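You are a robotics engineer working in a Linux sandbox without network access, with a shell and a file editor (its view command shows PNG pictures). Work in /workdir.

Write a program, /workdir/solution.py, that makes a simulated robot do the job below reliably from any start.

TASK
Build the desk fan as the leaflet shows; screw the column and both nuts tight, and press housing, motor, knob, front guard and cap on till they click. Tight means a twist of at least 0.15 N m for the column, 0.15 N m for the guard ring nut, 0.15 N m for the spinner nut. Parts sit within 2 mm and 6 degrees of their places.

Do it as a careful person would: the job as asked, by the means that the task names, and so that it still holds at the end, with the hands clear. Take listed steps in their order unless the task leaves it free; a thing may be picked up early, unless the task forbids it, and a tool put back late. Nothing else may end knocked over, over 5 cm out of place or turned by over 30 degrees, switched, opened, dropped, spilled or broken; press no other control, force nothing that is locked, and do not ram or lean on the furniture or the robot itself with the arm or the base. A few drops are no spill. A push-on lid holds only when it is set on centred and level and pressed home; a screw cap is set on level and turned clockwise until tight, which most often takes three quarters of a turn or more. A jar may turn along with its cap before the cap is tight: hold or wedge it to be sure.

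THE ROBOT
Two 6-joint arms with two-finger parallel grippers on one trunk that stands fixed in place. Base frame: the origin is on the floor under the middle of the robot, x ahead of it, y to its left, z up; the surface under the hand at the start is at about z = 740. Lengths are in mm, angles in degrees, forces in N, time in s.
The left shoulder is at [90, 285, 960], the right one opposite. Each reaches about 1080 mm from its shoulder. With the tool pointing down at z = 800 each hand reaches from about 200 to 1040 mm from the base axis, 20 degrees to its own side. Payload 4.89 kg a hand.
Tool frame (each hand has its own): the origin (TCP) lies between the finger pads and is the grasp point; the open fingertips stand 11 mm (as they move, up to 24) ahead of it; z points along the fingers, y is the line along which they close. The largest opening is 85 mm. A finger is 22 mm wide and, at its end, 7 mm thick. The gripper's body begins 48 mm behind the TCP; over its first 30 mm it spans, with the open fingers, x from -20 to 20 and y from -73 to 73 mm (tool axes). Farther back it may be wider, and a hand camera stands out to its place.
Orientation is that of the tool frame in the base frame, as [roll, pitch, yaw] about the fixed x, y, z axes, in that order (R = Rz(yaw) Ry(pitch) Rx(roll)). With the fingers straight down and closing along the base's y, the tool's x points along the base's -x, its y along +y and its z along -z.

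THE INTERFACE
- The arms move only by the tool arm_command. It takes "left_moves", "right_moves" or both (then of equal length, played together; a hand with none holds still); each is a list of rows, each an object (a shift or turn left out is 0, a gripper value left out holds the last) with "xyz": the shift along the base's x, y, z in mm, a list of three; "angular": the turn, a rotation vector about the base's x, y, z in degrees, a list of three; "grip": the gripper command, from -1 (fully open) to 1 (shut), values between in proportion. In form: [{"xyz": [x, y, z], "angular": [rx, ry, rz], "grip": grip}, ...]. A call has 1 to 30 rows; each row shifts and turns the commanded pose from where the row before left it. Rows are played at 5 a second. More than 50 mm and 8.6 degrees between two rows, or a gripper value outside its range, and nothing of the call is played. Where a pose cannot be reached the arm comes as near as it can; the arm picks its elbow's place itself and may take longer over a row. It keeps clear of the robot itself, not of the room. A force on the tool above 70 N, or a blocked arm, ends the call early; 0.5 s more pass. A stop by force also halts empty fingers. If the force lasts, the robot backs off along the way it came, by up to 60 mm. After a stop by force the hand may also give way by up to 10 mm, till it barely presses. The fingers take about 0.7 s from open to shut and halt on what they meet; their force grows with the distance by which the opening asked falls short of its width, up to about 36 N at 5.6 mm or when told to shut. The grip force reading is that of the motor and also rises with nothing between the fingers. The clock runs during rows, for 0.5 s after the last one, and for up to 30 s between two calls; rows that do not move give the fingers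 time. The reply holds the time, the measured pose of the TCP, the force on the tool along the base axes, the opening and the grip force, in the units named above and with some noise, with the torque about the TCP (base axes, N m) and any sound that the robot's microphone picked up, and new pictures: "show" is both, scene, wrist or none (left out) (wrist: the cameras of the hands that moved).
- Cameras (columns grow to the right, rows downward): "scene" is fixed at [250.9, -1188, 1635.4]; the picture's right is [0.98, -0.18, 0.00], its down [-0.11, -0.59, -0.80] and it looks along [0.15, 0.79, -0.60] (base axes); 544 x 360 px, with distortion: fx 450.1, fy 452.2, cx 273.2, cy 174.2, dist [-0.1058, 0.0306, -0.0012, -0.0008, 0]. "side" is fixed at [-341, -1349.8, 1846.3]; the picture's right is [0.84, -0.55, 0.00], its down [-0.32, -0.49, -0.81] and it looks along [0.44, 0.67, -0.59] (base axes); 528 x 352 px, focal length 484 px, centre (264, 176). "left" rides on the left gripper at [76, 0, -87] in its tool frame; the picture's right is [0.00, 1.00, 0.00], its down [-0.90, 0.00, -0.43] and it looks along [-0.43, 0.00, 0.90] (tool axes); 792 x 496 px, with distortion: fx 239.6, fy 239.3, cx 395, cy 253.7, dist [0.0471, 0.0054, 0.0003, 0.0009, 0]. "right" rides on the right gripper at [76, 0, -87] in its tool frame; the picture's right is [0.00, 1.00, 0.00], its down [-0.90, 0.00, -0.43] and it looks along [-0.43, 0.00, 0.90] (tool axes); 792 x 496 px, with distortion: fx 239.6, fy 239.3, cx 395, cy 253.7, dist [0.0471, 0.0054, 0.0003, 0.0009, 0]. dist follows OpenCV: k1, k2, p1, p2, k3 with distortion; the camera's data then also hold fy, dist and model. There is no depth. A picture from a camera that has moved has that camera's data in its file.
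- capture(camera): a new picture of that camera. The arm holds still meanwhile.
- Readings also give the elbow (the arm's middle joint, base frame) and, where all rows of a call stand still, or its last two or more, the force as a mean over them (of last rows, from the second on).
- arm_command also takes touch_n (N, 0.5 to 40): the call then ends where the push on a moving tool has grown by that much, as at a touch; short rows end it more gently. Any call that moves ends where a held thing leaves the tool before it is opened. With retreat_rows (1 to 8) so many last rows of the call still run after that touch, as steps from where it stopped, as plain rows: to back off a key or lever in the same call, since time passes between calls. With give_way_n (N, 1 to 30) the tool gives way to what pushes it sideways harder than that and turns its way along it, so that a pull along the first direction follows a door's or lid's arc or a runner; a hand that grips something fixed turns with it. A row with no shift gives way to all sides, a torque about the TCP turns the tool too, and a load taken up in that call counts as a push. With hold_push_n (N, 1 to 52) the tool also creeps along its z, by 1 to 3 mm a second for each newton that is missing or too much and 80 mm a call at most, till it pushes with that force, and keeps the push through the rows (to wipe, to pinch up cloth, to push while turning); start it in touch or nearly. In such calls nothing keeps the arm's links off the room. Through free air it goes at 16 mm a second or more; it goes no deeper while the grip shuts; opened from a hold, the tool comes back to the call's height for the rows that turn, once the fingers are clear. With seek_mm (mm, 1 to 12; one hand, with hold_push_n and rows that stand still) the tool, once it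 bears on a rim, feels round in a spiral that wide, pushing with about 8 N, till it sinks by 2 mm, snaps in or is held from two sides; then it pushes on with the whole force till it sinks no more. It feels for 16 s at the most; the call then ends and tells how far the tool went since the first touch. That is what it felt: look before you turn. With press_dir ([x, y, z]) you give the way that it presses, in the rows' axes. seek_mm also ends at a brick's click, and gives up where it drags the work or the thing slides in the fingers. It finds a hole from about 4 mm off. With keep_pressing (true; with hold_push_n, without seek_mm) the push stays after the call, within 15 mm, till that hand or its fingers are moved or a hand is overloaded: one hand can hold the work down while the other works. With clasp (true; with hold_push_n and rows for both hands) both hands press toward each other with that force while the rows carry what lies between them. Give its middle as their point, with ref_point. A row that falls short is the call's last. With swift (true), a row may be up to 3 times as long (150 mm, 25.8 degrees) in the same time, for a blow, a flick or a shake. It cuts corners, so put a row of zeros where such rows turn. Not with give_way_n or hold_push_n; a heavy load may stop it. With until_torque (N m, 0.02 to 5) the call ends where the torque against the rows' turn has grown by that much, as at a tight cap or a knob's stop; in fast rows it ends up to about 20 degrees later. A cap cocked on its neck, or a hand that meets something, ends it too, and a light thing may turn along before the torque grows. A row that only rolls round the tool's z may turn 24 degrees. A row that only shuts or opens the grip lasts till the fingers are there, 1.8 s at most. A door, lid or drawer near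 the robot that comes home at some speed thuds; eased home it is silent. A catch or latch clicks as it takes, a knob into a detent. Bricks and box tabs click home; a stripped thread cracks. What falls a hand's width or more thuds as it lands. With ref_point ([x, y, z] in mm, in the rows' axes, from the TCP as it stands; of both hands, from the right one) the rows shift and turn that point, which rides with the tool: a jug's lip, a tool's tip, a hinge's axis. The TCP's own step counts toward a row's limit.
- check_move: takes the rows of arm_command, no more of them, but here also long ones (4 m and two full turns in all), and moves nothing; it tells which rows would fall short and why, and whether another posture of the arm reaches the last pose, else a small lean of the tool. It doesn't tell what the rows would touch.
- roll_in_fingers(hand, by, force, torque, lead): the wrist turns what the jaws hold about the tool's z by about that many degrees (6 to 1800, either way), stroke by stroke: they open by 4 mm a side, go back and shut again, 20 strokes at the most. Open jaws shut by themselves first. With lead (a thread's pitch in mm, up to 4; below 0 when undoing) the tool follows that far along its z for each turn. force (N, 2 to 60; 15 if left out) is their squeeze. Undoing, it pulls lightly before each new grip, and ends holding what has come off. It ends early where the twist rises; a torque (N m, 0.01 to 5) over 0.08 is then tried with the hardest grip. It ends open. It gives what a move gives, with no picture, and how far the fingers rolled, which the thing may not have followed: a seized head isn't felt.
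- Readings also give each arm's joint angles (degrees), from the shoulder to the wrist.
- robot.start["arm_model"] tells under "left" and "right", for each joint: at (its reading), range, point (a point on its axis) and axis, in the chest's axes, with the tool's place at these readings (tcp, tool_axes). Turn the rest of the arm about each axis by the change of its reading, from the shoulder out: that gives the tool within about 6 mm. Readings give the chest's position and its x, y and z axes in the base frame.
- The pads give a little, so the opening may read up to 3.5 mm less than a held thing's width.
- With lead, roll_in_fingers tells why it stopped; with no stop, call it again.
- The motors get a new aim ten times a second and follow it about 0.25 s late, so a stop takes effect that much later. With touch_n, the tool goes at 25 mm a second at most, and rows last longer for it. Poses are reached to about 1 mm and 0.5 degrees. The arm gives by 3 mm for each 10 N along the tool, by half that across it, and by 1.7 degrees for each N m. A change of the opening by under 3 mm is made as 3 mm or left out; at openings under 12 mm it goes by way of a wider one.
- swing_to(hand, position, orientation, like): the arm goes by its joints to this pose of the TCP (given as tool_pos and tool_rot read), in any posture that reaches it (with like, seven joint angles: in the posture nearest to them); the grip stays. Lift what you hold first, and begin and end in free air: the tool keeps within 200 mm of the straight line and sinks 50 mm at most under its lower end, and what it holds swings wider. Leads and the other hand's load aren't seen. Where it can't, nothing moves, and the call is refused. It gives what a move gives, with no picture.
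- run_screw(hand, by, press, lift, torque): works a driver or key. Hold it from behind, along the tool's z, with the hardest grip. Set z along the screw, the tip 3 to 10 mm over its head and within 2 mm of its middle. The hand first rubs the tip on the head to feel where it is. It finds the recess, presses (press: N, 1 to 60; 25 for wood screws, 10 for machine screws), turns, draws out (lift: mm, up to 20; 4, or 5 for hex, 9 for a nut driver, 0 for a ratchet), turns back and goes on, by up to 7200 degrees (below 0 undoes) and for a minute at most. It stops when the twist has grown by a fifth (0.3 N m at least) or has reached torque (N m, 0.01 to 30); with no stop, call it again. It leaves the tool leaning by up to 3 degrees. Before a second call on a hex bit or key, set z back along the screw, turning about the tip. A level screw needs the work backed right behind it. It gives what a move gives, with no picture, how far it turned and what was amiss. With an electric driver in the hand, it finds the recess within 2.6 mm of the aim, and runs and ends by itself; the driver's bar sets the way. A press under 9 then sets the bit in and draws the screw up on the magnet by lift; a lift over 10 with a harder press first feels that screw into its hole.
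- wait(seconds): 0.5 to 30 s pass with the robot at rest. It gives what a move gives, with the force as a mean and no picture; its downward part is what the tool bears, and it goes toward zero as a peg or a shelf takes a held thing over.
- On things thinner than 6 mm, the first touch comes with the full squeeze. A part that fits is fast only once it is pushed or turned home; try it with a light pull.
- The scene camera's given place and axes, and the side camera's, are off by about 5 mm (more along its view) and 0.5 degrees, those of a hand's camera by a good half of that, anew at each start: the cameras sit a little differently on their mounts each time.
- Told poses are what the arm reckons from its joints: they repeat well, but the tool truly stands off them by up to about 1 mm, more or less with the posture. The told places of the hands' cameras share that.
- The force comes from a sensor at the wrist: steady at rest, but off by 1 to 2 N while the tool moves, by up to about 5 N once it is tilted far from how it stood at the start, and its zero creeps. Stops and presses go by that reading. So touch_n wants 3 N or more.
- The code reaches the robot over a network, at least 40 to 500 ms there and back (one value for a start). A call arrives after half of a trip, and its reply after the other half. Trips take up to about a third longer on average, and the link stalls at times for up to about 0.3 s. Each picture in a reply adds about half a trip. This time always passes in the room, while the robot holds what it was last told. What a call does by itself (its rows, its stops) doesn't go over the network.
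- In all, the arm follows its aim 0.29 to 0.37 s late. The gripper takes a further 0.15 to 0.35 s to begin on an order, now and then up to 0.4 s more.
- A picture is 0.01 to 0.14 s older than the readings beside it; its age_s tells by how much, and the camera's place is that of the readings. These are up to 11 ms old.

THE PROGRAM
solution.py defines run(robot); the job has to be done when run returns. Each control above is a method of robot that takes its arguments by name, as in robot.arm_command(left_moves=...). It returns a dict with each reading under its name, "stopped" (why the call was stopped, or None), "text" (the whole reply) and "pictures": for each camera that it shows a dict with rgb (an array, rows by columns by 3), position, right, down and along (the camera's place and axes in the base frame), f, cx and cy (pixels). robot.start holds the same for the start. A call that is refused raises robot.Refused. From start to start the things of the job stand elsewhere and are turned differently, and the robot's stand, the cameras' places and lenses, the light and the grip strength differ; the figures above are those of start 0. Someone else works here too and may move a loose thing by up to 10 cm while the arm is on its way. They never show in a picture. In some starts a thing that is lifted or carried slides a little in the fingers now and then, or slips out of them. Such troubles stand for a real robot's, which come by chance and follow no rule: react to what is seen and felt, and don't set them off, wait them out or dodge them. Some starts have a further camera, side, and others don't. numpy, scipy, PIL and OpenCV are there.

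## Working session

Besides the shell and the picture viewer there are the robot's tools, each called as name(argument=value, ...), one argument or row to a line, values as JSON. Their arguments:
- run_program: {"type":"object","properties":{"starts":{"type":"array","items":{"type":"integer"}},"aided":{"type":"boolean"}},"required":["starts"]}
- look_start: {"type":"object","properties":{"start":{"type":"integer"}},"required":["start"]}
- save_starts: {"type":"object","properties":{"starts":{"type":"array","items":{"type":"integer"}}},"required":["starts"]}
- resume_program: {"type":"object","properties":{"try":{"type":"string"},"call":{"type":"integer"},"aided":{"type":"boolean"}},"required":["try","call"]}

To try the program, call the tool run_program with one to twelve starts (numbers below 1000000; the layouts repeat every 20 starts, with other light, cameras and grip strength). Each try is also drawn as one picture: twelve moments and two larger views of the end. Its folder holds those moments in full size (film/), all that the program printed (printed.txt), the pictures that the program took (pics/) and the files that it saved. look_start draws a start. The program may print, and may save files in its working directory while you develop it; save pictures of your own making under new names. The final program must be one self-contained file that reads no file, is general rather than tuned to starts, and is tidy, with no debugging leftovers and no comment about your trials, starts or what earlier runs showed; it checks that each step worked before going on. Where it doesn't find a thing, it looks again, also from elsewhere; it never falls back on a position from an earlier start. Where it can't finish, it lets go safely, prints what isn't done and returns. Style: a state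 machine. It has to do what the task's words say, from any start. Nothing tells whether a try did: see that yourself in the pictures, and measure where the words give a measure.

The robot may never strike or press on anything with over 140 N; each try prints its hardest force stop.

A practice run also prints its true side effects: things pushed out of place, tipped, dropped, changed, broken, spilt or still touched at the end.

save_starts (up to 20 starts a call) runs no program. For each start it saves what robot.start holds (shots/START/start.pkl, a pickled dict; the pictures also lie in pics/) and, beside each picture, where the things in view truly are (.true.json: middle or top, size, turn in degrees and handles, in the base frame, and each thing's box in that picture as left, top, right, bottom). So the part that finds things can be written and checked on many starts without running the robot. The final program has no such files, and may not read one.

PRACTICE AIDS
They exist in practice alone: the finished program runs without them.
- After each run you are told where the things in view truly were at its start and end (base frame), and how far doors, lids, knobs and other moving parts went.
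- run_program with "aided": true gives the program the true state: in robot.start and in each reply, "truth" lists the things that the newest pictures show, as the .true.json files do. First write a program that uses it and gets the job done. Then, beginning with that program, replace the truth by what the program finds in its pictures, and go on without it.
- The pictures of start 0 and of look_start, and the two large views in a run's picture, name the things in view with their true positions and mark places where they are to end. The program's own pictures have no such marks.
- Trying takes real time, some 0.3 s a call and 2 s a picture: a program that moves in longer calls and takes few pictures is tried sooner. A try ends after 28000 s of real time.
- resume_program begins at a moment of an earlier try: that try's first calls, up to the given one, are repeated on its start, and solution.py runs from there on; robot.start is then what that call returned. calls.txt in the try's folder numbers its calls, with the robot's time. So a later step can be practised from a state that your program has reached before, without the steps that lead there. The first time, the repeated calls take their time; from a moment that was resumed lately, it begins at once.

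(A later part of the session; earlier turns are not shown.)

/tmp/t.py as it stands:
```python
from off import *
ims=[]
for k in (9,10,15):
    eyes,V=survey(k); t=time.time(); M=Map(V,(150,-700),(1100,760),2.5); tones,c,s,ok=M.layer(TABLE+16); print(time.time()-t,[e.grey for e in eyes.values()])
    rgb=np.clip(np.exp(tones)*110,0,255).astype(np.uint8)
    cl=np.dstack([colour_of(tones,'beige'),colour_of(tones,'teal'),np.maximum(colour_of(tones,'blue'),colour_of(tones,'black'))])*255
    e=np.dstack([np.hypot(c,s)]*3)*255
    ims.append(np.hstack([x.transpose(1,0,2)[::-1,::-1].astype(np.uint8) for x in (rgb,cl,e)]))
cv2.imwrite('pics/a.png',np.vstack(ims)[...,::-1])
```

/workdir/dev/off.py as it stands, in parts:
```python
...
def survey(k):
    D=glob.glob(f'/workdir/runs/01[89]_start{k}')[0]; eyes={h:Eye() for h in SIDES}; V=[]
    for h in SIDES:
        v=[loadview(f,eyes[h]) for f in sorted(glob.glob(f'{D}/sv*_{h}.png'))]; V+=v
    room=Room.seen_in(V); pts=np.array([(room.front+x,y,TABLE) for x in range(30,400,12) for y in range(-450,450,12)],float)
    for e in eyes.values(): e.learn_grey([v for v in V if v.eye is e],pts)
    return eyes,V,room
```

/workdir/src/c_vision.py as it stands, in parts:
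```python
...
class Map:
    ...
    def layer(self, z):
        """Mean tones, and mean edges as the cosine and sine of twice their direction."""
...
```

```bash
cat /tmp/bash_jobs.1000/7e06816929ca/stdout | head -100; cat /tmp/bash_jobs.1000/7e06816929ca/stderr | tail; cd /workdir; ls; ls src dev
```

```text
0 room 247.5 592.5 [639.  18.] [] | cov:56 bas:37 gua:60 gua:47 pro:22 hou:56 nut:42 cap:59 colL:37 pac:53 nut:71 kno:48 swi:23[!1030] motL:24 wei:80 wei:70 67s
1 room 520.0 652.5 [978.  30.] [] | cov:45 bas:32 gua:52 gua:50 pro:44 hou:72 nut:56 cap:46 col:34 pac:48 nut:73 kno:46 swi:37 mot:44 wei:69 wei:60 70s
2 room 422.5 597.5 [842. -50.] [] | cov:54 bas:27 gua:72 gua:59 pro:46 hou:62 nut:67 cap:52 colL:35 pac:61 nut:80 kno:36 swi:18[!664] mot:58 wei:76 wei:55 67s
3 room 420.0 605.0 [859. -45.] [] | cov:48[!202] bas:11[!197] gua:56 gua:56 pro:44 hou:72 nut:69 cap:62 colL:26[!6] pac:43 nut:74 kno:57 swi:23 mot:50 wei:53 wei:51[!6] 68s
4 room 422.5 597.5 [870. -18.] [] | cov:48 bas:32 gua:64 gua:62 pro:41 hou:75 nut:68 cap:46 colL:26 pac:50 nut:78 kno:41 swi:17[!624] mot:54 wei:61 wei:49 66s
5 room 522.5 597.5 [965. -10.] [] | cov:46[!7] bas:34 gua:70[!8] gua:49 pro:44 hou:70 nut:63 cap:47 colL:35 pac:56[!7] nut:62 kno:54 swi:32[!7] mot:26[!354] wei:65 wei:64[!6] 68s
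6 room 520.0 595.0 [942.  -8.] [] | cov:50 bas:28 gua:68 gua:41 pro:39 hou:60 nut:49 cap:57 col:31 pac:38 nut:74 kno:38 swi:20 mot:26[!409] wei:73 wei:61 65s
7 room 525.0 597.5 [940.  50.] [] | cov:49 bas:35 gua:70 gua:53 pro:34 hou:71 nut:65 cap:58 colL:46 pac:50 nut:62 kno:31 swi:27 mot:52 wei:78 wei:73 66s
8 room 527.5 642.5 [974.  90.] [] | cov:56 bas:36 gua:69 gua:57 pro:35 hou:59 nut:67 cap:45 col:41 pac:66 nut:65 kno:43 swi:25 mot:42 wei:73 wei:69 69s
9 room 522.5 595.0 [975.   8.] [] | cov:56 bas:39 gua:64 gua:40 pro:43 hou:79 nut:61 cap:53 colL:38 pac:57 nut:75 kno:42 swi:31 motL:21 wei:81 wei:78 66s
10 room 472.5 600.0 [920. -12.] [] | cov:41 bas:26 gua:62[!7] gua:48 pro:33 hou:53 nut:61 cap:54 colL:33 pac:42 nut:40[!210] kno:42 swi:25[!8] mot:35 wei:72[!7] wei:54 65s
11 room 525.0 590.0 [970. -15.] [] | cov:43 bas:34 gua:60 gua:51 pro:41 hou:76 nut:61 cap:52 col:28 pac:52 nut:63 kno:51 swi:23 mot:48 wei:76 wei:60 64s
12 room 420.0 595.0 [852. -35.] [] | cov:54 bas:35 gua:72 gua:64 pro:42 hou:76 nut:73 cap:57[!6] col:40 pac:59 nut:69 kno:51 swi:16[!6] mot:63 wei:76 wei:76 56s
13 room 522.5 595.0 [970. -80.] [] | cov:55 bas:36 gua:67 gua:50 pro:44 hou:80 nut:55 cap:60 col:41 pac:59 nut:71 kno:52 swi:26 mot:51 wei:77 wei:74 56s
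14 room 422.5 595.0 [860. -20.] [] | cov:61 bas:27 gua:68[!6] gua:51 pro:34 hou:58 nut:68 cap:43 colL:37 pac:47 nut:62 kno:43[!6] swi:20 mot:53 wei:79[!7] wei:69 52s
15 room 247.5 595.0 [635.  -8.] [] | cov:43[!194] bas:21[!198] gua:41 gua:61 pro:49 hou:72 nut:69 cap:72 colL:36 pac:49 nut:78 kno:62 swi:19[!956] mot:65 wei:64 wei:56 52s
16 room 470.0 695.0 [896.  75.] [] | cov:69 bas:38 gua:75[!6] gua:50 pro:37[!7] hou:72 nut:60 cap:73 colL:46 pac:66 nut:49[!194] kno:52[!6] swi:26[!6] mot:49 wei:80 wei:78 65s
17 room 470.0 600.0 [916. -45.] [] | cov:61 bas:28 gua:74 gua:51[!6] pro:36[!8] hou:57 nut:51[!7] cap:29 col:42 pac:64 nut:75[!9] kno:37 swi:22 mot:24[!363] wei:77 wei:61 62s
18 room 425.0 597.5 [861.  55.] [] | cov:46 bas:26 gua:71 gua:58 pro:35[!6] hou:59 nut:65 cap:47 colL:26 pac:43[!7] nut:66 kno:39 swi:17 mot:24[!367] wei:49[!6] wei:41 68s
19 room 425.0 597.5 [ 856. -142.] [] | cov:52 bas:24 gua:75 gua:55 pro:24 hou:51[!7] nut:55[!7] cap:42[!7] colL:30 pac:56 nut:54 kno:27 swi:21[!816] motL:14[!6] wei:65 wei:59 69s
dev
pics
runs
shots
solution.py
src
start0
dev:
cam.py
e1.py
e10.py
e11.py
e12.py
e13.py
e14.py
e15.py
e16.py
e2.py
e3.py
e4.py
e5.py
e6.py
e7.py
e8.py
e9.py
lay.py
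lib0.py
lib1.py
lib2.py
meas.py
off.py
s1.py
t.py

src:
a_geometry.py
b_parts.py
c_vision.py
```

```bash
cd /workdir; cat src/a_geometry.py src/b_parts.py
```

```text
"""Builds the desk fan of the leaflet with two arms and their hand cameras.

Lengths are in mm, angles in degrees, forces in N; places are in the base frame.
A part's own frame has its origin in the middle of its foot and z up, as it sits in the fan.
"""
from dataclasses import dataclass, field
from itertools import product

import cv2
import numpy as np
from scipy.optimize import least_squares
from scipy.spatial.transform import Rotation

TABLE = 740.0
UP = np.array([0.0, 0.0, 1.0])
FINGERS_DOWN = np.diag([-1.0, 1.0, -1.0])
CAMERA_IN_TOOL = np.array([76.0, 0.0, -87.0])
FULL_GAP = 85.0
SIDES = ("left", "right")


# ---------------------------------------------------------------- geometry

def turn(vector):
    """Rotation matrix of a rotation vector in degrees."""
    return cv2.Rodrigues(np.radians(np.asarray(vector, float)))[0]


def turn_z(angle):
    return turn([0.0, 0.0, angle])


def rotation_vector(matrix):
    return Rotation.from_matrix(matrix).as_rotvec(degrees=True)


def wrap(angle, period=360.0):
    return (angle + period / 2) % period - period / 2


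def length(vector):
    return float(np.linalg.norm(vector))


def tip_ahead(gap):
    """How far the fingertips stand ahead of the TCP at this opening."""
    return float(np.interp(gap, [0, 9, 16, 28, 45, 56, 70, 85],
                           [24.1, 24.6, 24.8, 24.1, 22.3, 19.9, 16.6, 11.1]))


@dataclass(frozen=True)
class Pose:
    at: np.ndarray
    axes: np.ndarray

    def __matmul__(self, other):
        return Pose(self.place(other.at), self.axes @ other.axes)

    def place(self, points):
        return np.asarray(points, float) @ self.axes.T + self.at

    def local(self, points):
        return (np.asarray(points, float) - self.at) @ self.axes

    def inverse(self):
        return Pose(-self.at @ self.axes, self.axes.T)

    def shifted(self, shift):
        return Pose(self.at + shift, self.axes)

    def raised(self, height):
        return self.shifted(height * UP)

    def spun(self, angle):
        return Pose(self.at, turn_z(angle) @ self.axes)


def upright(x, y, z, yaw=0.0):
    return Pose(np.array([x, y, z], float), turn_z(yaw))


# ---------------------------------------------------------------- the parts

@dataclass(frozen=True)
class Outline:
    """Points with tangents, on edges or on the ridges of thin walls, that show from above."""
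    points: np.ndarray
    tangents: np.ndarray
    ridge: np.ndarray

    def __add__(self, other):
        return Outline(np.vstack([self.points, other.points]),
                       np.vstack([self.tangents, other.tangents]),
                       np.concatenate([self.ridge, other.ridge]))

    def placed(self, pose):
        return Outline(pose.place(self.points), self.tangents @ pose.axes.T, self.ridge)

    def only(self, chosen):
        return Outline(self.points[chosen], self.tangents[chosen], self.ridge[chosen])


def circle(radius, z, x=0.0, y=0.0):
    angles = np.linspace(0, 2 * np.pi, int(np.clip(2.6 * radius, 12, 90)), endpoint=False)
    cos, sin = np.cos(angles), np.sin(angles)
    return Outline(np.c_[x + radius * cos, y + radius * sin, np.full_like(cos, z)],
                   np.c_[-sin, cos, 0 * cos], np.zeros(len(cos), bool))


def line(start, end, ridge=False):
    start, end = np.array(start, float), np.array(end, float)
    span = length(end - start)
    steps = np.linspace(2, span - 2, int(np.clip(span / 2.2, 3, 16)))
    tangent = (end - start) / span
    return Outline(start + steps[:, None] * tangent, np.tile(tangent, (len(steps), 1)),
                   np.full(len(steps), ridge))


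def rectangle(size_x, size_y, z, x=0.0, y=0.0, ridge=False):
    corners = [(x + i * size_x / 2, y + j * size_y / 2, z)
               for i, j in ((1, 1), (-1, 1), (-1, -1), (1, -1))]
    return joined(line(corners[k - 1], corners[k], ridge) for k in range(4))


def joined(outlines):
    first, *rest = outlines
    return sum(rest, first)


@dataclass(frozen=True)
class Block:
    """An upright box (half sizes a, b) or cylinder (radius) between two heights."""
    low: float
    high: float
    radius: float = 0.0
    a: float = 0.0
    b: float = 0.0

    def distance(self, points):
        beyond = np.abs(points[..., :2]) - (self.a, self.b)
        across = (np.linalg.norm(np.maximum(beyond, 0), axis=-1)
                  + np.minimum(beyond.max(-1), 0) - self.radius)
        along = np.maximum(points[..., 2] - self.high, self.low - points[..., 2])
        return (np.hypot(np.maximum(across, 0), np.maximum(along, 0))
                + np.minimum(np.maximum(across, along), 0))

    def rims(self):
        """Points round the bottom and the top."""
        if self.radius:
            angles = np.linspace(0, 2 * np.pi, 24 if self.radius > 40 else 12, endpoint=False)
            ring = self.radius * np.c_[np.cos(angles), np.sin(angles)]
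        else:
            ring = np.array(list(product((-self.a, 0, self.a), (-self.b, 0, self.b))))
        return np.vstack([np.c_[ring, np.full(len(ring), z)] for z in (self.low, self.high)])


@dataclass(frozen=True)
class Stance:
    """One way in which a part rests on the table, and how it looks then (in its own frame)."""
    name: str
    rest: Pose
    outline: Outline
    filled: np.ndarray      # points that show the part's colour
    empty: np.ndarray       # points that do not
    period: float           # the turn after which it looks the same; 0 if it is round


@dataclass(eq=False)
class Kind:
    name: str
    colour: str
    blocks: list
    outline: Outline
    filled: Outline
    empty: Outline
    period: float = 0.0
    rolls: bool = False     # whether it can rest on its side
    stances: list = field(init=False)

    def __post_init__(self):
        self.hull = np.vstack([block.rims() for block in self.blocks])
        self.height = max(block.high for block in self.blocks)
        self.reach = np.linalg.norm(self.hull[:, :2], axis=1).max()
        self.stances = [Stance("upright", upright(0, 0, 0), self.outline, self.filled.points,
                               self.empty.points, self.period)]
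        if self.rolls:
            self.stances.append(self.lying_round())

    def lying_round(self):
        """On its side, with its own -x up."""
        radius = self.blocks[0].radius
        middle = (self.blocks[0].low + self.blocks[0].high) / 2
        sides = [line((0, s * b.radius, b.low), (0, s * b.radius, b.high))
                 for b in self.blocks for s in (-1, 1) if b.high - b.low > 6]
        ends = [circle(b.radius, z) for b, z in ((self.blocks[0], 0), (self.blocks[0], self.blocks[0].high))]
        ends = [end.only(end.points[:, 0] < -0.4 * radius) for end in ends]
        body = self.blocks[0]
        filled = [(-0.8 * radius, y * radius, z) for y in (-0.5, 0, 0.5)
                  for z in np.linspace(3, body.high - 3, 6)]
        filled += [(-0.8 * b.radius, 0, z) for b in self.blocks[1:] if b.radius > 5
                   for z in np.linspace(b.low + 4, b.high - 2, 6)]
        empty = [(0, s * (b.radius + 5), z) for b in self.blocks for s in (-1, 1)
                 for z in np.linspace(b.low + 3, b.high - 1, 4)]
        empty += [(0, y, z) for y in (-5, 0, 5) for z in (-7, self.height + 6)]
        rest = Pose(np.array([-middle, 0, radius]), turn([0, 90, 0]))
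        return Stance("lying", rest, joined(sides + ends), np.array(filled), np.array(empty), 360)


POCKETS = (rectangle(19.5, 59.5, 11.5, 31, 0, True) + rectangle(19.5, 59.5, 11.5, -31, 0, True)
           + rectangle(37.5, 23.5, 11.5, 0, 32, True) + rectangle(23.5, 23.5, 11.5, 0, -35, True))

BASE = Kind("base", "beige", [Block(0, 20, 62), Block(20, 43, 10), Block(43, 58, 4)],
            circle(62, 14) + POCKETS, circle(57, 19) + circle(45, 6) + circle(18, 6), circle(68, 14), 360)
WEIGHT = Kind("ballast weight", "grey", [Block(0, 22, a=8, b=28)],
              rectangle(16, 56, 22), rectangle(8, 48, 22), rectangle(30, 70, 22), 180)
SWITCH = Kind("speed switch", "black", [Block(0, 22, a=10, b=10), Block(22, 39, 3)],
              rectangle(20, 20, 22), rectangle(14, 14, 22), rectangle(34, 34, 22), 90)
BATTERY = Kind("battery pack", "blue", [Block(0, 22, a=17, b=10)],
               rectangle(34, 20, 22), rectangle(28, 14, 22), rectangle(46, 32, 22), 180)
COVER = Kind("base cover", "beige", [Block(0, 20, 62), Block(20, 30, 18.5)],
             circle(62, 19.5) + circle(10.25, 30) + circle(4, 20, 0, -35),
             circle(52, 20) + circle(26, 20), circle(68, 20) + circle(6, 30), 360)
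KNOB = Kind("speed knob", "teal", [Block(0, 15, 11)], circle(11, 15), circle(7, 15), circle(16, 15), rolls=True)
COLUMN = Kind("column", "teal", [Block(0, 55, 14), Block(55, 66, 8)],
              circle(14, 55), circle(11, 55) + circle(5, 66), circle(20, 55), rolls=True)
HOUSING = Kind("motor housing", "beige",
               [Block(0, 35, 15.5), Block(35, 43, 20), Block(43, 46, 28), Block(46, 60, 18)],
               circle(28, 46) + circle(14.3, 60), circle(24, 46), circle(34, 46))
MOTOR = Kind("motor", "brown", [Block(0, 36, 14), Block(36, 76, 2.5)],
             circle(14, 36), circle(10, 36), circle(20, 36), rolls=True)
REAR_GUARD = Kind("rear guard", "beige", [Block(0, 26, 45), Block(12, 40, 74)],
                  circle(74, 34) + circle(31, 3) + circle(18.6, 3),
                  circle(70.5, 40) + circle(25, 3), circle(81, 34) + circle(11, 3))
RING_NUT = Kind("guard ring nut", "teal", [Block(0, 13, 24.5)], circle(24.2, 13) + circle(18.2, 13),
                circle(21.3, 13), circle(30, 13) + circle(9, 13) + circle(11, 13))
PROPELLER = Kind("propeller", "teal", [Block(0, 14, 58), Block(14, 24, 16)],
                 circle(16, 24) + circle(3, 24), circle(10, 24) + circle(38, 7), circle(66, 7))
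SPINNER = Kind("spinner nut", "beige", [Block(0, 18, 13)], circle(12.5, 16), circle(8, 18), circle(18, 18),
               rolls=True)
FRONT_GUARD = Kind("front guard", "beige", [Block(0, 42, 75), Block(42, 54, 19)],
                   circle(74.75, 11) + circle(19, 54), circle(72.5, 11) + circle(14, 54) + circle(8, 54),
                   circle(81, 11))
CAP = Kind("hub cap", "teal", [Block(0, 13, 22)], circle(21.7, 12.5), circle(17, 13) + circle(8, 13),
           circle(27, 13))
KINDS = [COVER, BASE, REAR_GUARD, FRONT_GUARD, PROPELLER, HOUSING, RING_NUT, CAP, COLUMN, BATTERY,
         SPINNER, KNOB, SWITCH, MOTOR, WEIGHT, WEIGHT]


@dataclass(eq=False)
class Thing:
    """A part at the place where it was last seen."""
    kind: Kind
    stance: Stance
    pose: Pose
    score: float = 0.0

    @property
    def middle(self):
        return self.pose.place(-self.stance.rest.at @ self.stance.rest.axes)

    def distance(self, points):
        local = self.pose.local(points)
        return np.min([block.distance(local) for block in self.kind.blocks], axis=0)
```

```bash
cd /workdir; cat src/c_vision.py; cat dev/off.py dev/lay.py dev/t.py
```

```text
# ---------------------------------------------------------------- seeing

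def ramp(values, zero, one):
    return np.clip((values - zero) / (one - zero), 0, 1)


class Eye:
    """A hand camera: the error of its mount, and the colour in which it shows the table."""

    def __init__(self):
        self.mount = np.zeros(6)
        self.grey = np.full(3, 110.0)

    def learn_grey(self, views, points):
        """Takes the table's colour from points that lie mostly on bare table."""
        samples = []
        for view in views:
            pixels = view.project(points)
            samples.append(view.sample(pixels)[view.shows(pixels)])
        self.grey = np.median(np.vstack(samples), axis=0)


class View:
    """One picture of a hand camera."""

    def __init__(self, eye, picture, tool, gap, held=None):
        self.eye, self.tool, self.gap, self.held = eye, tool, gap, held
        self.image = cv2.GaussianBlur(picture["rgb"].astype(np.float32), (0, 0), 0.6)
        u, _, v = np.linalg.svd(np.array([picture[k] for k in ("right", "down", "along")], float))
        self.told = Pose(np.array(picture["position"], float), (u @ v).T)
        self.focus = np.array([picture["f"], picture.get("fy", picture["f"])])
        self.centre = np.array([picture["cx"], picture["cy"]])
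        self.lens = picture.get("dist", [0.0] * 5)
        self.masks = {}

    def camera(self):
        return self.told @ Pose(self.eye.mount[:3], turn(self.eye.mount[3:]))

    def project(self, points):
        local = self.camera().local(points)
        depth = np.maximum(local[..., 2], 1.0)
        x, y = np.clip(local[..., 0] / depth, -4, 4), np.clip(local[..., 1] / depth, -4, 4)
        k1, k2, p1, p2, k3 = self.lens
        square = x * x + y * y
        gain = 1 + square * (k1 + square * (k2 + square * k3))
        bent = np.stack([x * gain + 2 * p1 * x * y + p2 * (square + 2 * x * x),
                         y * gain + 2 * p2 * x * y + p1 * (square + 2 * y * y)], -1)
        return bent * self.focus + self.centre

    def free_mask(self, beside_load):
        """1 where the picture shows neither the fingers nor, if so asked, what they hold."""
        key = (beside_load, self.eye.mount.round(1).tobytes())
        if key not in self.masks:
            mask = np.zeros(self.image.shape[:2], np.uint8)
            mask[3:400, 3:-3] = 1
            tip, inner = tip_ahead(self.gap), self.gap / 2
            hulls = []
            for s in (-1, 1):
                hulls.append(list(product((-12.5, 12), (s * (inner - 1), s * (inner + 14)), (tip + 1.5, tip - 45))))
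                hulls.append(list(product((-15, 15), (s * inner, s * (inner + 33)), (tip - 30,)))
                             + list(product((-21, 21), (s * min(inner, 12), s * 80), (-55,))))
            if beside_load and self.held is not None:
                hulls.append(self.held)
            for hull in hulls:
                corners = np.clip(self.project(self.tool.place(hull)), -5000, 5000).astype(np.int32)
                cv2.fillConvexPoly(mask, cv2.convexHull(corners), 0)
            self.masks[key] = cv2.erode(mask, np.ones((5, 5), np.uint8))
        return self.masks[key]

    def sample(self, pixels, source=None, how=cv2.INTER_LINEAR):
        source = self.image if source is None else source
        grid = pixels.reshape(len(pixels), -1, 2).astype(np.float32)
        return cv2.remap(source, grid, None, how).reshape(pixels.shape[:-1] + source.shape[2:])

    def shows(self, pixels, beside_load=True):
        return self.sample(pixels, self.free_mask(beside_load), cv2.INTER_NEAREST) > 0

    def tones(self, pixels):
        """Logarithm of the colour, with the table's as zero."""
        return np.log((self.sample(pixels) + 8) / (self.eye.grey + 8)).astype(np.float32)

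    def snap(self, outline, reach, beside_load=True):
        """Where the outline's points truly show, across the outline and within reach pixels.

        Gives which points show, their pixels, their normals and their contrast.
        """
        pixels = self.project(outline.points)
        along = self.project(outline.points + 0.5 * outline.tangents) - pixels
        along /= np.linalg.norm(along, axis=1, keepdims=True) + 1e-9
        normals = along[:, ::-1] * (1, -1)
        offsets = np.arange(-reach - 1.5, reach + 1.51, 0.25)
        track = pixels[:, None] + normals[:, None] * offsets[:, None]
        seen = self.shows(track[:, [0, -1]], beside_load).all(1)
        profile = sum(self.sample(track + k * along[:, None], how=cv2.INTER_CUBIC) for k in (-1, 0, 1))
        profile /= 3 * self.eye.grey
        edge = np.linalg.norm(profile[:, 8:-4] - profile[:, 4:-8], axis=-1)
        light = profile.sum(-1)
        ridge = np.maximum(light[:, 6:-6] - (light[:, :-12] + light[:, 12:]) / 2, 0) / 2
        response = np.where(outline.ridge[:, None], ridge, edge)
        offsets = offsets[6:-6]
        peaks = np.zeros_like(response)
        inner = response[:, 1:-1]
        peaks[:, 1:-1] = inner * ((inner >= response[:, :-2]) & (inner > response[:, 2:]))
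        best = np.argmax(peaks * np.exp(-0.5 * (offsets / reach) ** 2), axis=1).clip(1, len(offsets) - 2)
        rows = np.arange(len(best))
        before, top, after = (response[rows, best + k] for k in (-1, 0, 1))
        offset = offsets[best] + 0.125 * np.clip((before - after) / (before - 2 * top + after - 1e-9), -1, 1)
        return seen, pixels + normals * offset[:, None], normals, peaks[rows, best]


def colour_of(tones, name):
    """How far each pixel has the named colour, from 0 to 1."""
    red, green, blue = np.moveaxis(tones, -1, 0)
    light, greenish, bluish = (red + green + blue) / 3, green - red, blue - green
    if name == "teal":
        return ramp(greenish, 0.12, 0.35) * ramp(bluish, -0.25, -0.15) * ramp(bluish, 0.3, 0.2)
    if name == "blue":
        return ramp(bluish, 0.2, 0.45)
    if name == "black":
        return ramp(light, -0.3, -0.6) * ramp(np.abs(greenish) + np.abs(bluish), 0.35, 0.2)
    warm = ramp(red - blue, 0.05, 0.17) * ramp(red - blue, 0.9, 0.7)
    if name == "beige":
        return np.maximum(warm, ramp(light, 0.35, 0.55) * ramp(np.abs(greenish), 0.25, 0.15))
    if name == "brown":
        return ramp(red - blue, 0.02, 0.12) * ramp(red - blue, 0.9, 0.7)
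    return ramp(np.abs(greenish) + np.abs(bluish), 0.25, 0.12)


class Map:
    """Several views laid over each other on level planes, to search a stretch of the table."""

    def __init__(self, views, low, high, cell):
        self.views, self.cell = views, cell
        xs, ys = (np.arange(low[k], high[k], cell) for k in (0, 1))
        self.grid = np.stack(np.meshgrid(xs, ys), -1)
        self.layers = {}

    def warped(self, z):
        """For each view its tones on the plane z, and how much each of its cells counts."""
        points = np.dstack([self.grid, np.full(self.grid.shape[:2], z)])
        for view in self.views:
            pixels = view.project(points)
            offset = view.camera().at - points
            steepness = offset[..., 2] ** 2 / (offset ** 2).sum(-1)
            weight = view.shows(pixels) * ramp(steepness, 0.3, 0.9) ** 2
            if weight.any():
                yield view.tones(pixels), weight.astype(np.float32)

    def layer(self, z):
        """Mean tones, and mean edges as the cosine and sine of twice their direction."""
        if z not in self.layers:
            total = np.full(self.grid.shape[:2], 1e-3, np.float32)
            sums = np.zeros(self.grid.shape[:2] + (5,), np.float32)
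            for tones, weight in self.warped(z):
                smooth = cv2.GaussianBlur(tones, (0, 0), 0.7)
                dx, dy = cv2.Sobel(smooth, -1, 1, 0) / 8, cv2.Sobel(smooth, -1, 0, 1) / 8
                square = (dx * dx + dy * dy).sum(-1) + 1e-8
                crest = np.maximum(np.sqrt(square) - cv2.GaussianBlur(np.sqrt(square), (0, 0), 1.8), 0)
                scale = crest / (crest + 0.015) / square
                edges = np.dstack([(dx * dx - dy * dy).sum(-1) * scale, 2 * (dx * dy).sum(-1) * scale])
                weight = cv2.erode(weight, np.ones((5, 5), np.uint8))
                sums += np.dstack([tones, edges]) * weight[..., None]
                total += weight
            mean = sums / total[..., None]
            self.layers[z] = mean[..., :3], mean[..., 3], mean[..., 4], total > 0.05
        return self.layers[z]

    def gather(self, points, image_at, values=None):
        """For every cell, the mean of an image over the points when they are centred there."""
        values = np.ones(len(points)) if values is None else values
        levels = np.round(points[:, 2] / 4) * 4
        result = np.zeros(self.grid.shape[:2], np.float32)
        for z in np.unique(levels):
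            chosen = levels == z
            cells = points[chosen, :2] / self.cell
            half = int(np.abs(cells).max()) + 2
            kernel = np.zeros((2 * half + 1, 2 * half + 1), np.float32)
            corner = np.floor(cells).astype(int)
            for i, j in product((0, 1), repeat=2):
                share = np.abs(np.array([1 - i, 1 - j]) - (cells - corner)).prod(1)
                np.add.at(kernel, (corner[:, 1] + j + half, corner[:, 0] + i + half), share * values[chosen])
            result += cv2.filter2D(image_at(z), -1, kernel, borderType=cv2.BORDER_CONSTANT)
        return result / len(points)

    def match(self, kind, stance, pose):
        """For every cell, how well the part would fit the pictures there in this pose."""
        outline = stance.outline.placed(pose)
        twice = 2 * np.arctan2(outline.tangents[:, 1], outline.tangents[:, 0])
        edges = -(self.gather(outline.points, lambda z: self.layer(z)[1], np.cos(twice))
                  + self.gather(outline.points, lambda z: self.layer(z)[2], np.sin(twice)))

        def coloured(z):
            if (z, kind.colour) not in self.layers:
                self.layers[z, kind.colour] = colour_of(self.layer(z)[0], kind.colour).astype(np.float32)
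            return self.layers[z, kind.colour]

        colour = self.gather(pose.place(stance.filled), coloured)
        if kind.colour != "grey":
            colour -= self.gather(pose.place(stance.empty), coloured)
        return np.maximum(edges, 0) * np.maximum(colour, 0)

    def best(self, kind, stances, allowed, floor=TABLE):
        """The part at its most likely place among the allowed cells."""
        found = None
        for stance in stances:
            span = np.linalg.norm(stance.rest.place(stance.outline.points)[:, :2], axis=1).max()
            count = max(1, int(stance.period / np.clip(np.degrees(1.6 * self.cell / span), 4, 10)))
            for yaw in np.arange(count) * stance.period / count:
                pose = upright(0, 0, floor, yaw) @ stance.rest
                scores = self.match(kind, stance, pose) * allowed
                cell = np.unravel_index(np.argmax(scores), scores.shape)
                if found is None or scores[cell] > found.score:
                    found = Thing(kind, stance, pose.shifted([*self.grid[cell], 0]), float(scores[cell]))
        return found


@dataclass
class Room:
    """The table's front edge, the walls beside and behind it, and the leaflet's easel."""
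    front: float
    left: float
    easel: Pose             # middle of its foot; x points under it, y along the foot
    easel_half: float

    DEPTH = 660.0
    RIGHT = -640.0          # things that are not of the job lie beyond

    @classmethod
    def seen_in(cls, views):
        chart = Map(views, (130, -500), (1150, 850), 2.5)
        tones, _, _, known = chart.layer(TABLE)
        xs, ys = chart.grid[0, :, 0], chart.grid[:, 0, 1]

        def step(profile):
            return np.convolve(profile, [1, 1, 1, 1, 0, -1, -1, -1, -1], "same") / 4

        band = np.abs(ys) < 380
        greenness = np.median((2 * tones[..., 1] - tones[..., 0] - tones[..., 2])[band], axis=0)
        covered = cv2.erode(known[band].all(0).astype(np.uint8), np.ones(9, np.uint8)).ravel() > 0
        fall = -step(greenness) * covered * (xs < 650)
        front = xs[np.argmax(fall)] if fall.max() > 0.1 else xs[covered][0]

        band = (xs > front + 40) & (xs < front + 350)
        blueness = np.median((2 * tones[..., 2] - tones[..., 0])[:, band], axis=1)
        covered = cv2.erode((known[:, band].mean(1) > 0.6).astype(np.uint8), np.ones(9, np.uint8)).ravel() > 0
        left = ys[np.argmax(step(blueness) * covered * (ys > 520))]

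        light = cv2.GaussianBlur(tones.mean(-1), (0, 0), 0.7)
        rise = np.zeros_like(light)
        rise[:, 2:-2] = (light[:, 4:] - light[:, :-4]) * known[:, 4:] * known[:, :-4]
        feet = np.nonzero((xs > front + 330) & (xs < front + 520))[0]
        rows, best = np.arange(len(ys)), None
        for slant in np.arange(-12, 12.1, 0.5):
            lean = np.round(-np.tan(np.radians(slant)) * ys / chart.cell).astype(int)
            along = rise[rows[:, None], np.clip(feet + lean[:, None], 0, len(xs) - 1)]
            scores = np.percentile(along[(ys > -130) & (ys < 170)], 30, axis=0)
            if best is None or scores.max() > best[0]:
                best = scores.max(), slant, xs[feet[np.argmax(scores)]], along[:, np.argmax(scores)]
        score, slant, foot, along = best
        width = int(420 / chart.cell)
        middle = ys[np.argmax(np.convolve(np.minimum(along, score), np.ones(width), "same"))]
        return cls(front, left, upright(foot - np.tan(np.radians(slant)) * middle, middle, TABLE, slant), 220.0)

    def easel_distance(self, points):
        x, y, z = np.moveaxis(self.easel.local(points), -1, 0)
        return np.max([0.5 * z - 0.866 * x, np.abs(y) - self.easel_half, z - 268], axis=0)

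    def distance(self, points):
        """Distance from the walls and the easel."""
        walls = np.minimum(self.left - points[..., 1], self.front + self.DEPTH - points[..., 0])
        return np.minimum(walls, self.easel_distance(points))

    def holds(self, points, margin=0.0):
        """Whether points lie on the open table top."""
        flat = np.concatenate([points[..., :2], np.full(points.shape[:-1] + (1,), TABLE)], -1)
        return ((self.distance(flat) > margin) & (flat[..., 0] > self.front + margin)
                & (flat[..., 1] > self.RIGHT + margin))


def find_parts(views, room, kinds, others=(), low=None, high=None):
    """The best place of each of these parts on the table, clear of the other things."""
    low = (room.front - 90, room.RIGHT) if low is None else low
    high = (room.front + room.DEPTH, room.left + 30) if high is None else high
    chart, found = Map(views, low, high, 2.0), []
    for kind in kinds:
        allowed = room.holds(chart.grid, 5.0)
        for thing in [*others, *found]:
            allowed &= footprint_distance(thing, chart.grid) > 0.6 * min(kind.blocks[0].radius or 8, 50)
        found.append(chart.best(kind, kind.stances, allowed))
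    return found


def footprint_distance(thing, spots):
    """Distance of spots on the table from the thing's outline as seen from above."""
    heights = thing.middle[2] + np.array([0.0, 10.0, 30.0])
    return np.min([thing.distance(np.concatenate([spots, np.full(spots.shape[:-1] + (1,), z)], -1))
                   for z in heights], axis=0)


import sys,glob,json,time,pickle; sys.path.insert(0,'/workdir/dev')
import numpy as np,cv2
from lay import layout
src=''.join(open(f).read() for f in sorted(glob.glob('/workdir/src/[a-d]_*.py')))
import types
S=types.ModuleType('S'); sys.modules['S']=S; exec(compile(src,'S','exec'),S.__dict__); globals().update({k:v for k,v in S.__dict__.items() if not k.startswith('__')})
TN={'base':'desk fan base','motor':'desk fan motor'}
def loadview(f,eye,gap=85,held=None):
    f=f.replace('.png',''); d=json.load(open(f+'.json')); d['rgb']=cv2.imread(f+'.png')[...,::-1]
    r,dn,al=(np.array(d[k]) for k in ('right','down','along'))
    if 'tool_at' in d: tool=Pose(np.array(d['tool_at']),np.array(d['tool_axes'])); gap=d['gap']
    else:
        x=-0.902*dn-0.431*al; z=-0.431*dn+0.902*al; R=np.c_[x,r,z]; tool=Pose(np.array(d['position'])-R@CAMERA_IN_TOOL,R)
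    return View(eye,d,tool,gap,held)
def survey(k):
    D=glob.glob(f'/workdir/runs/01[89]_start{k}')[0]; eyes={h:Eye() for h in SIDES}; V=[]
    for h in SIDES:
        v=[loadview(f,eyes[h]) for f in sorted(glob.glob(f'{D}/sv*_{h}.png'))]; V+=v
    room=Room.seen_in(V); pts=np.array([(room.front+x,y,TABLE) for x in range(30,400,12) for y in range(-450,450,12)],float)
    for e in eyes.values(): e.learn_grey([v for v in V if v.eye is e],pts)
    return eyes,V,room
import json,glob,numpy as np
def layout(k):
    T=[]
    for f in sorted(glob.glob(f'/workdir/shots/{k}/pics/*.true.json')):
        for t in json.load(open(f))['things']:
            if not any(u['name']==t['name'] and np.linalg.norm(np.subtract(u['centre'],t['centre']))<3 for u in T): T.append(t)
    return T
PARTS=['desk fan base','ballast weight','battery pack','speed switch','base cover','rear guard','propeller','column','speed knob','motor housing','desk fan motor','guard ring nut','spinner nut','front guard','hub cap']
if __name__=='__main__':
  for k in range(20):
    T=layout(k); P=[t for t in T if t['name'] in PARTS]; b=[t for t in P if t['name']=='desk fan base'][0]; lf=[t for t in T if t['name']=='desk fan leaflet']
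    d=lambda t,s:int(np.hypot(t['centre'][0]-60,t['centre'][1]-420*s))
    far=[(t['name'][-6:],int(t['centre'][0]),int(t['centre'][1]),min(d(t,1),d(t,-1))) for t in P if min(d(t,1),d(t,-1))>880 or min(d(t,1),d(t,-1))<300]
    gaps=[]
    for i,a in enumerate(P):
        for c in P[i+1:]:
            r=lambda t:max(t['size'][:2])/2 if t['foot_top_z'][1]-740>30 or t['name'] not in('column','desk fan motor') else 36
            gaps.append(np.hypot(*(np.subtract(a['centre'],c['centre'])[:2]))-r(a)-r(c))
    print(k,len(P),'base',b['centre'][:2],'dL',d(b,1),'dR',d(b,-1),'leaf',lf and lf[0]['centre'][:2],'ymax',max(t['centre'][1] for t in P),'mingap',int(min(gaps)),far)
from off import *
from multiprocessing import Pool
cv2.setNumThreads(1)
def one(k):
    t=time.time(); eyes,V,room=survey(k); T=layout(k)
    lf=[x for x in json.load(open(glob.glob(f'runs/01[89]_start{k}/truth.json')[0])) if x['name']=='desk fan leaflet']
    o=f'{k} room {room.front} {room.left} {room.easel.at[:2].round()} {lf and lf[0]["centre"][:2]} |'
    F=find_parts(V,room,KINDS)
    for f in F:
        c=[x for x in T if x['name']==TN.get(f.kind.name,f.kind.name)]
        mid=f.pose.place([0,0,f.kind.height/2])
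        e=min(np.hypot(*(mid[:2]-x['centre'][:2])) for x in c)
        o+=f' {f.kind.name.split()[-1][:3]}{"L" if f.stance.name!="upright" else ""}:{f.score*100:.0f}'+(f'[!{e:.0f}]' if e>6 else '')
    return o+f' {time.time()-t:.0f}s'
with Pool(2) as p:
    for o in p.imap(one,range(20)): print(o)
```

View /workdir/start0/pics/000_scene.png

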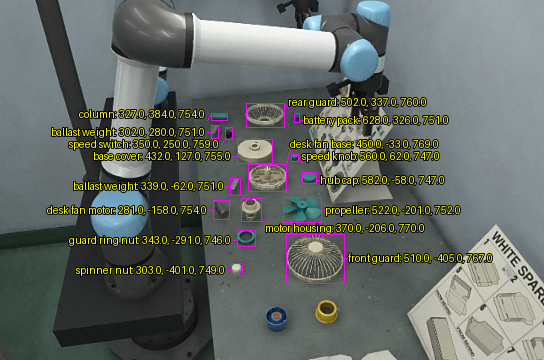

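```bash
cd /workdir; ls runs; ls runs/018_start0 runs/018_start0/pics | head -60; cat dev/lib0.py
```

```text
002_start0
003_start0
004_start0
005_start0
006_start0
007_start12
008_start12
009_start12
010_start12
011_start12
012_start12
013_start12
014_start12
015_start12
016_start12
017_start12
018_start0
018_start1
018_start2
018_start3
018_start4
018_start5
018_start6
018_start7
018_start8
018_start9
019_start10
019_start11
019_start12
019_start13
019_start14
019_start15
019_start16
019_start17
019_start18
019_start19
runs/018_start0:
calls.txt
film
film.png
pics
printed.txt
solution.py
sv0_left.json
sv0_left.png
sv0_right.json
sv0_right.png
sv1_left.json
sv1_left.png
sv1_right.json
sv1_right.png
sv2_left.json
sv2_left.png
sv2_right.json
sv2_right.png
sv3_left.json
sv3_left.png
sv3_right.json
sv3_right.png
sv4_left.json
sv4_left.png
sv4_right.json
sv4_right.png
sv5_left.json
sv5_left.png
sv5_right.json
sv5_right.png
truth.json

runs/018_start0/pics:
000_left.json
000_left.png
000_right.json
000_right.png
000_scene.json
000_scene.png
000_side.json
000_side.png
001_left.json
001_left.png
001_right.json
001_right.png
002_left.json
002_left.png
002_right.json
002_right.png
003_left.json
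003_left.png
003_right.json
003_right.png
005_left.json
005_left.png
005_right.json
005_right.png
006_left.json
006_left.png
import numpy as np, cv2, time, os
from scipy.spatial.transform import Rotation as Rot
def Rz(a): return Rot.from_euler('z',a,degrees=True).as_matrix()
def Ry(a): return Rot.from_euler('y',a,degrees=True).as_matrix()
def Rx(a): return Rot.from_euler('x',a,degrees=True).as_matrix()
DOWN=np.diag([-1.,1,-1])
class Bot:
    def __init__(s,robot): s.r=robot; s.last=robot.start
    def pose(s,h): return np.array(s.last[h+'_tool_pos'],float), Rot.from_euler('xyz',s.last[h+'_tool_rot'],degrees=True).as_matrix()
    def cmd(s,h,rows,**k):
        s.last=s.r.arm_command(**{h+'_moves':rows},**k); return s.last
    def rows(s,h,p,R=None,step=40,ang=8,grip=None,rv=None):
        p0,R0=s.pose(h); d=np.array(p,float)-p0
        if rv is None: rv=np.zeros(3) if R is None else Rot.from_matrix(R@R0.T).as_rotvec(degrees=True)
        n=int(max(1,np.ceil(np.linalg.norm(d)/step),np.ceil(np.linalg.norm(rv)/ang)))
        row={'xyz':(d/n).tolist(),'angular':(np.array(rv)/n).tolist()}
        if grip is not None: row['grip']=grip
        return [dict(row) for _ in range(n)]
    def go(s,h,p,R=None,step=40,ang=8,grip=None,rv=None,**k):
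        rows=s.rows(h,p,R,step,ang,grip,rv)
        while rows:
            r=s.cmd(h,rows[:30],**k); rows=rows[30:]
            if r['stopped']: print('STOP',r['stopped']); break
        return r
    def rep(s,h,tag=''):
        l=s.last; print(tag,'t',l['time'],l[h+'_tool_pos'],l[h+'_tool_rot'],'F',l[h+'_force'],'T',l[h+'_wrist_torque'],'gap',l[h+'_finger_gap'],l[h+'_grasp_force'],'J',l[h+'_joint angles'],l['stopped'])
import json
def savepic(name,pic):
    cv2.imwrite(name+'.png',pic['rgb'][...,::-1]); json.dump({k:(x.tolist() if hasattr(x,'tolist') else x) for k,x in pic.items() if k!='rgb'},open(name+'.json','w'))
def G(gap): return float(np.clip(1-2*gap/85.,-1,1))
def tip(g): return float(np.interp(g,[0,8.8,16.4,28.4,44.8,56.4,70.4,85.2],[24.1,24.6,24.8,24.1,22.3,19.9,16.6,11.1]))
def wrap(a,m=360): return (a+m/2)%m-m/2
```

```bash
cd /workdir; cat > dev/mos.py <<'E'
from off import *
ims=[]
for k in map(int,sys.argv[1:]):
    eyes,V,room=survey(k)
    ch=Map(V,(room.front-40,-640),(room.front+520,640),1.0)
    t=ch.layer(TABLE+18)[0]; im=np.clip(np.exp(t)*118-8,0,255).astype(np.uint8)
    ims.append(im.transpose(1,0,2)[::-1,::-1])
cv2.imwrite('/tmp/m.png',np.vstack(ims)[...,::-1])
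E
python3 dev/mos.py 3 19
```

```text
(no output)
```

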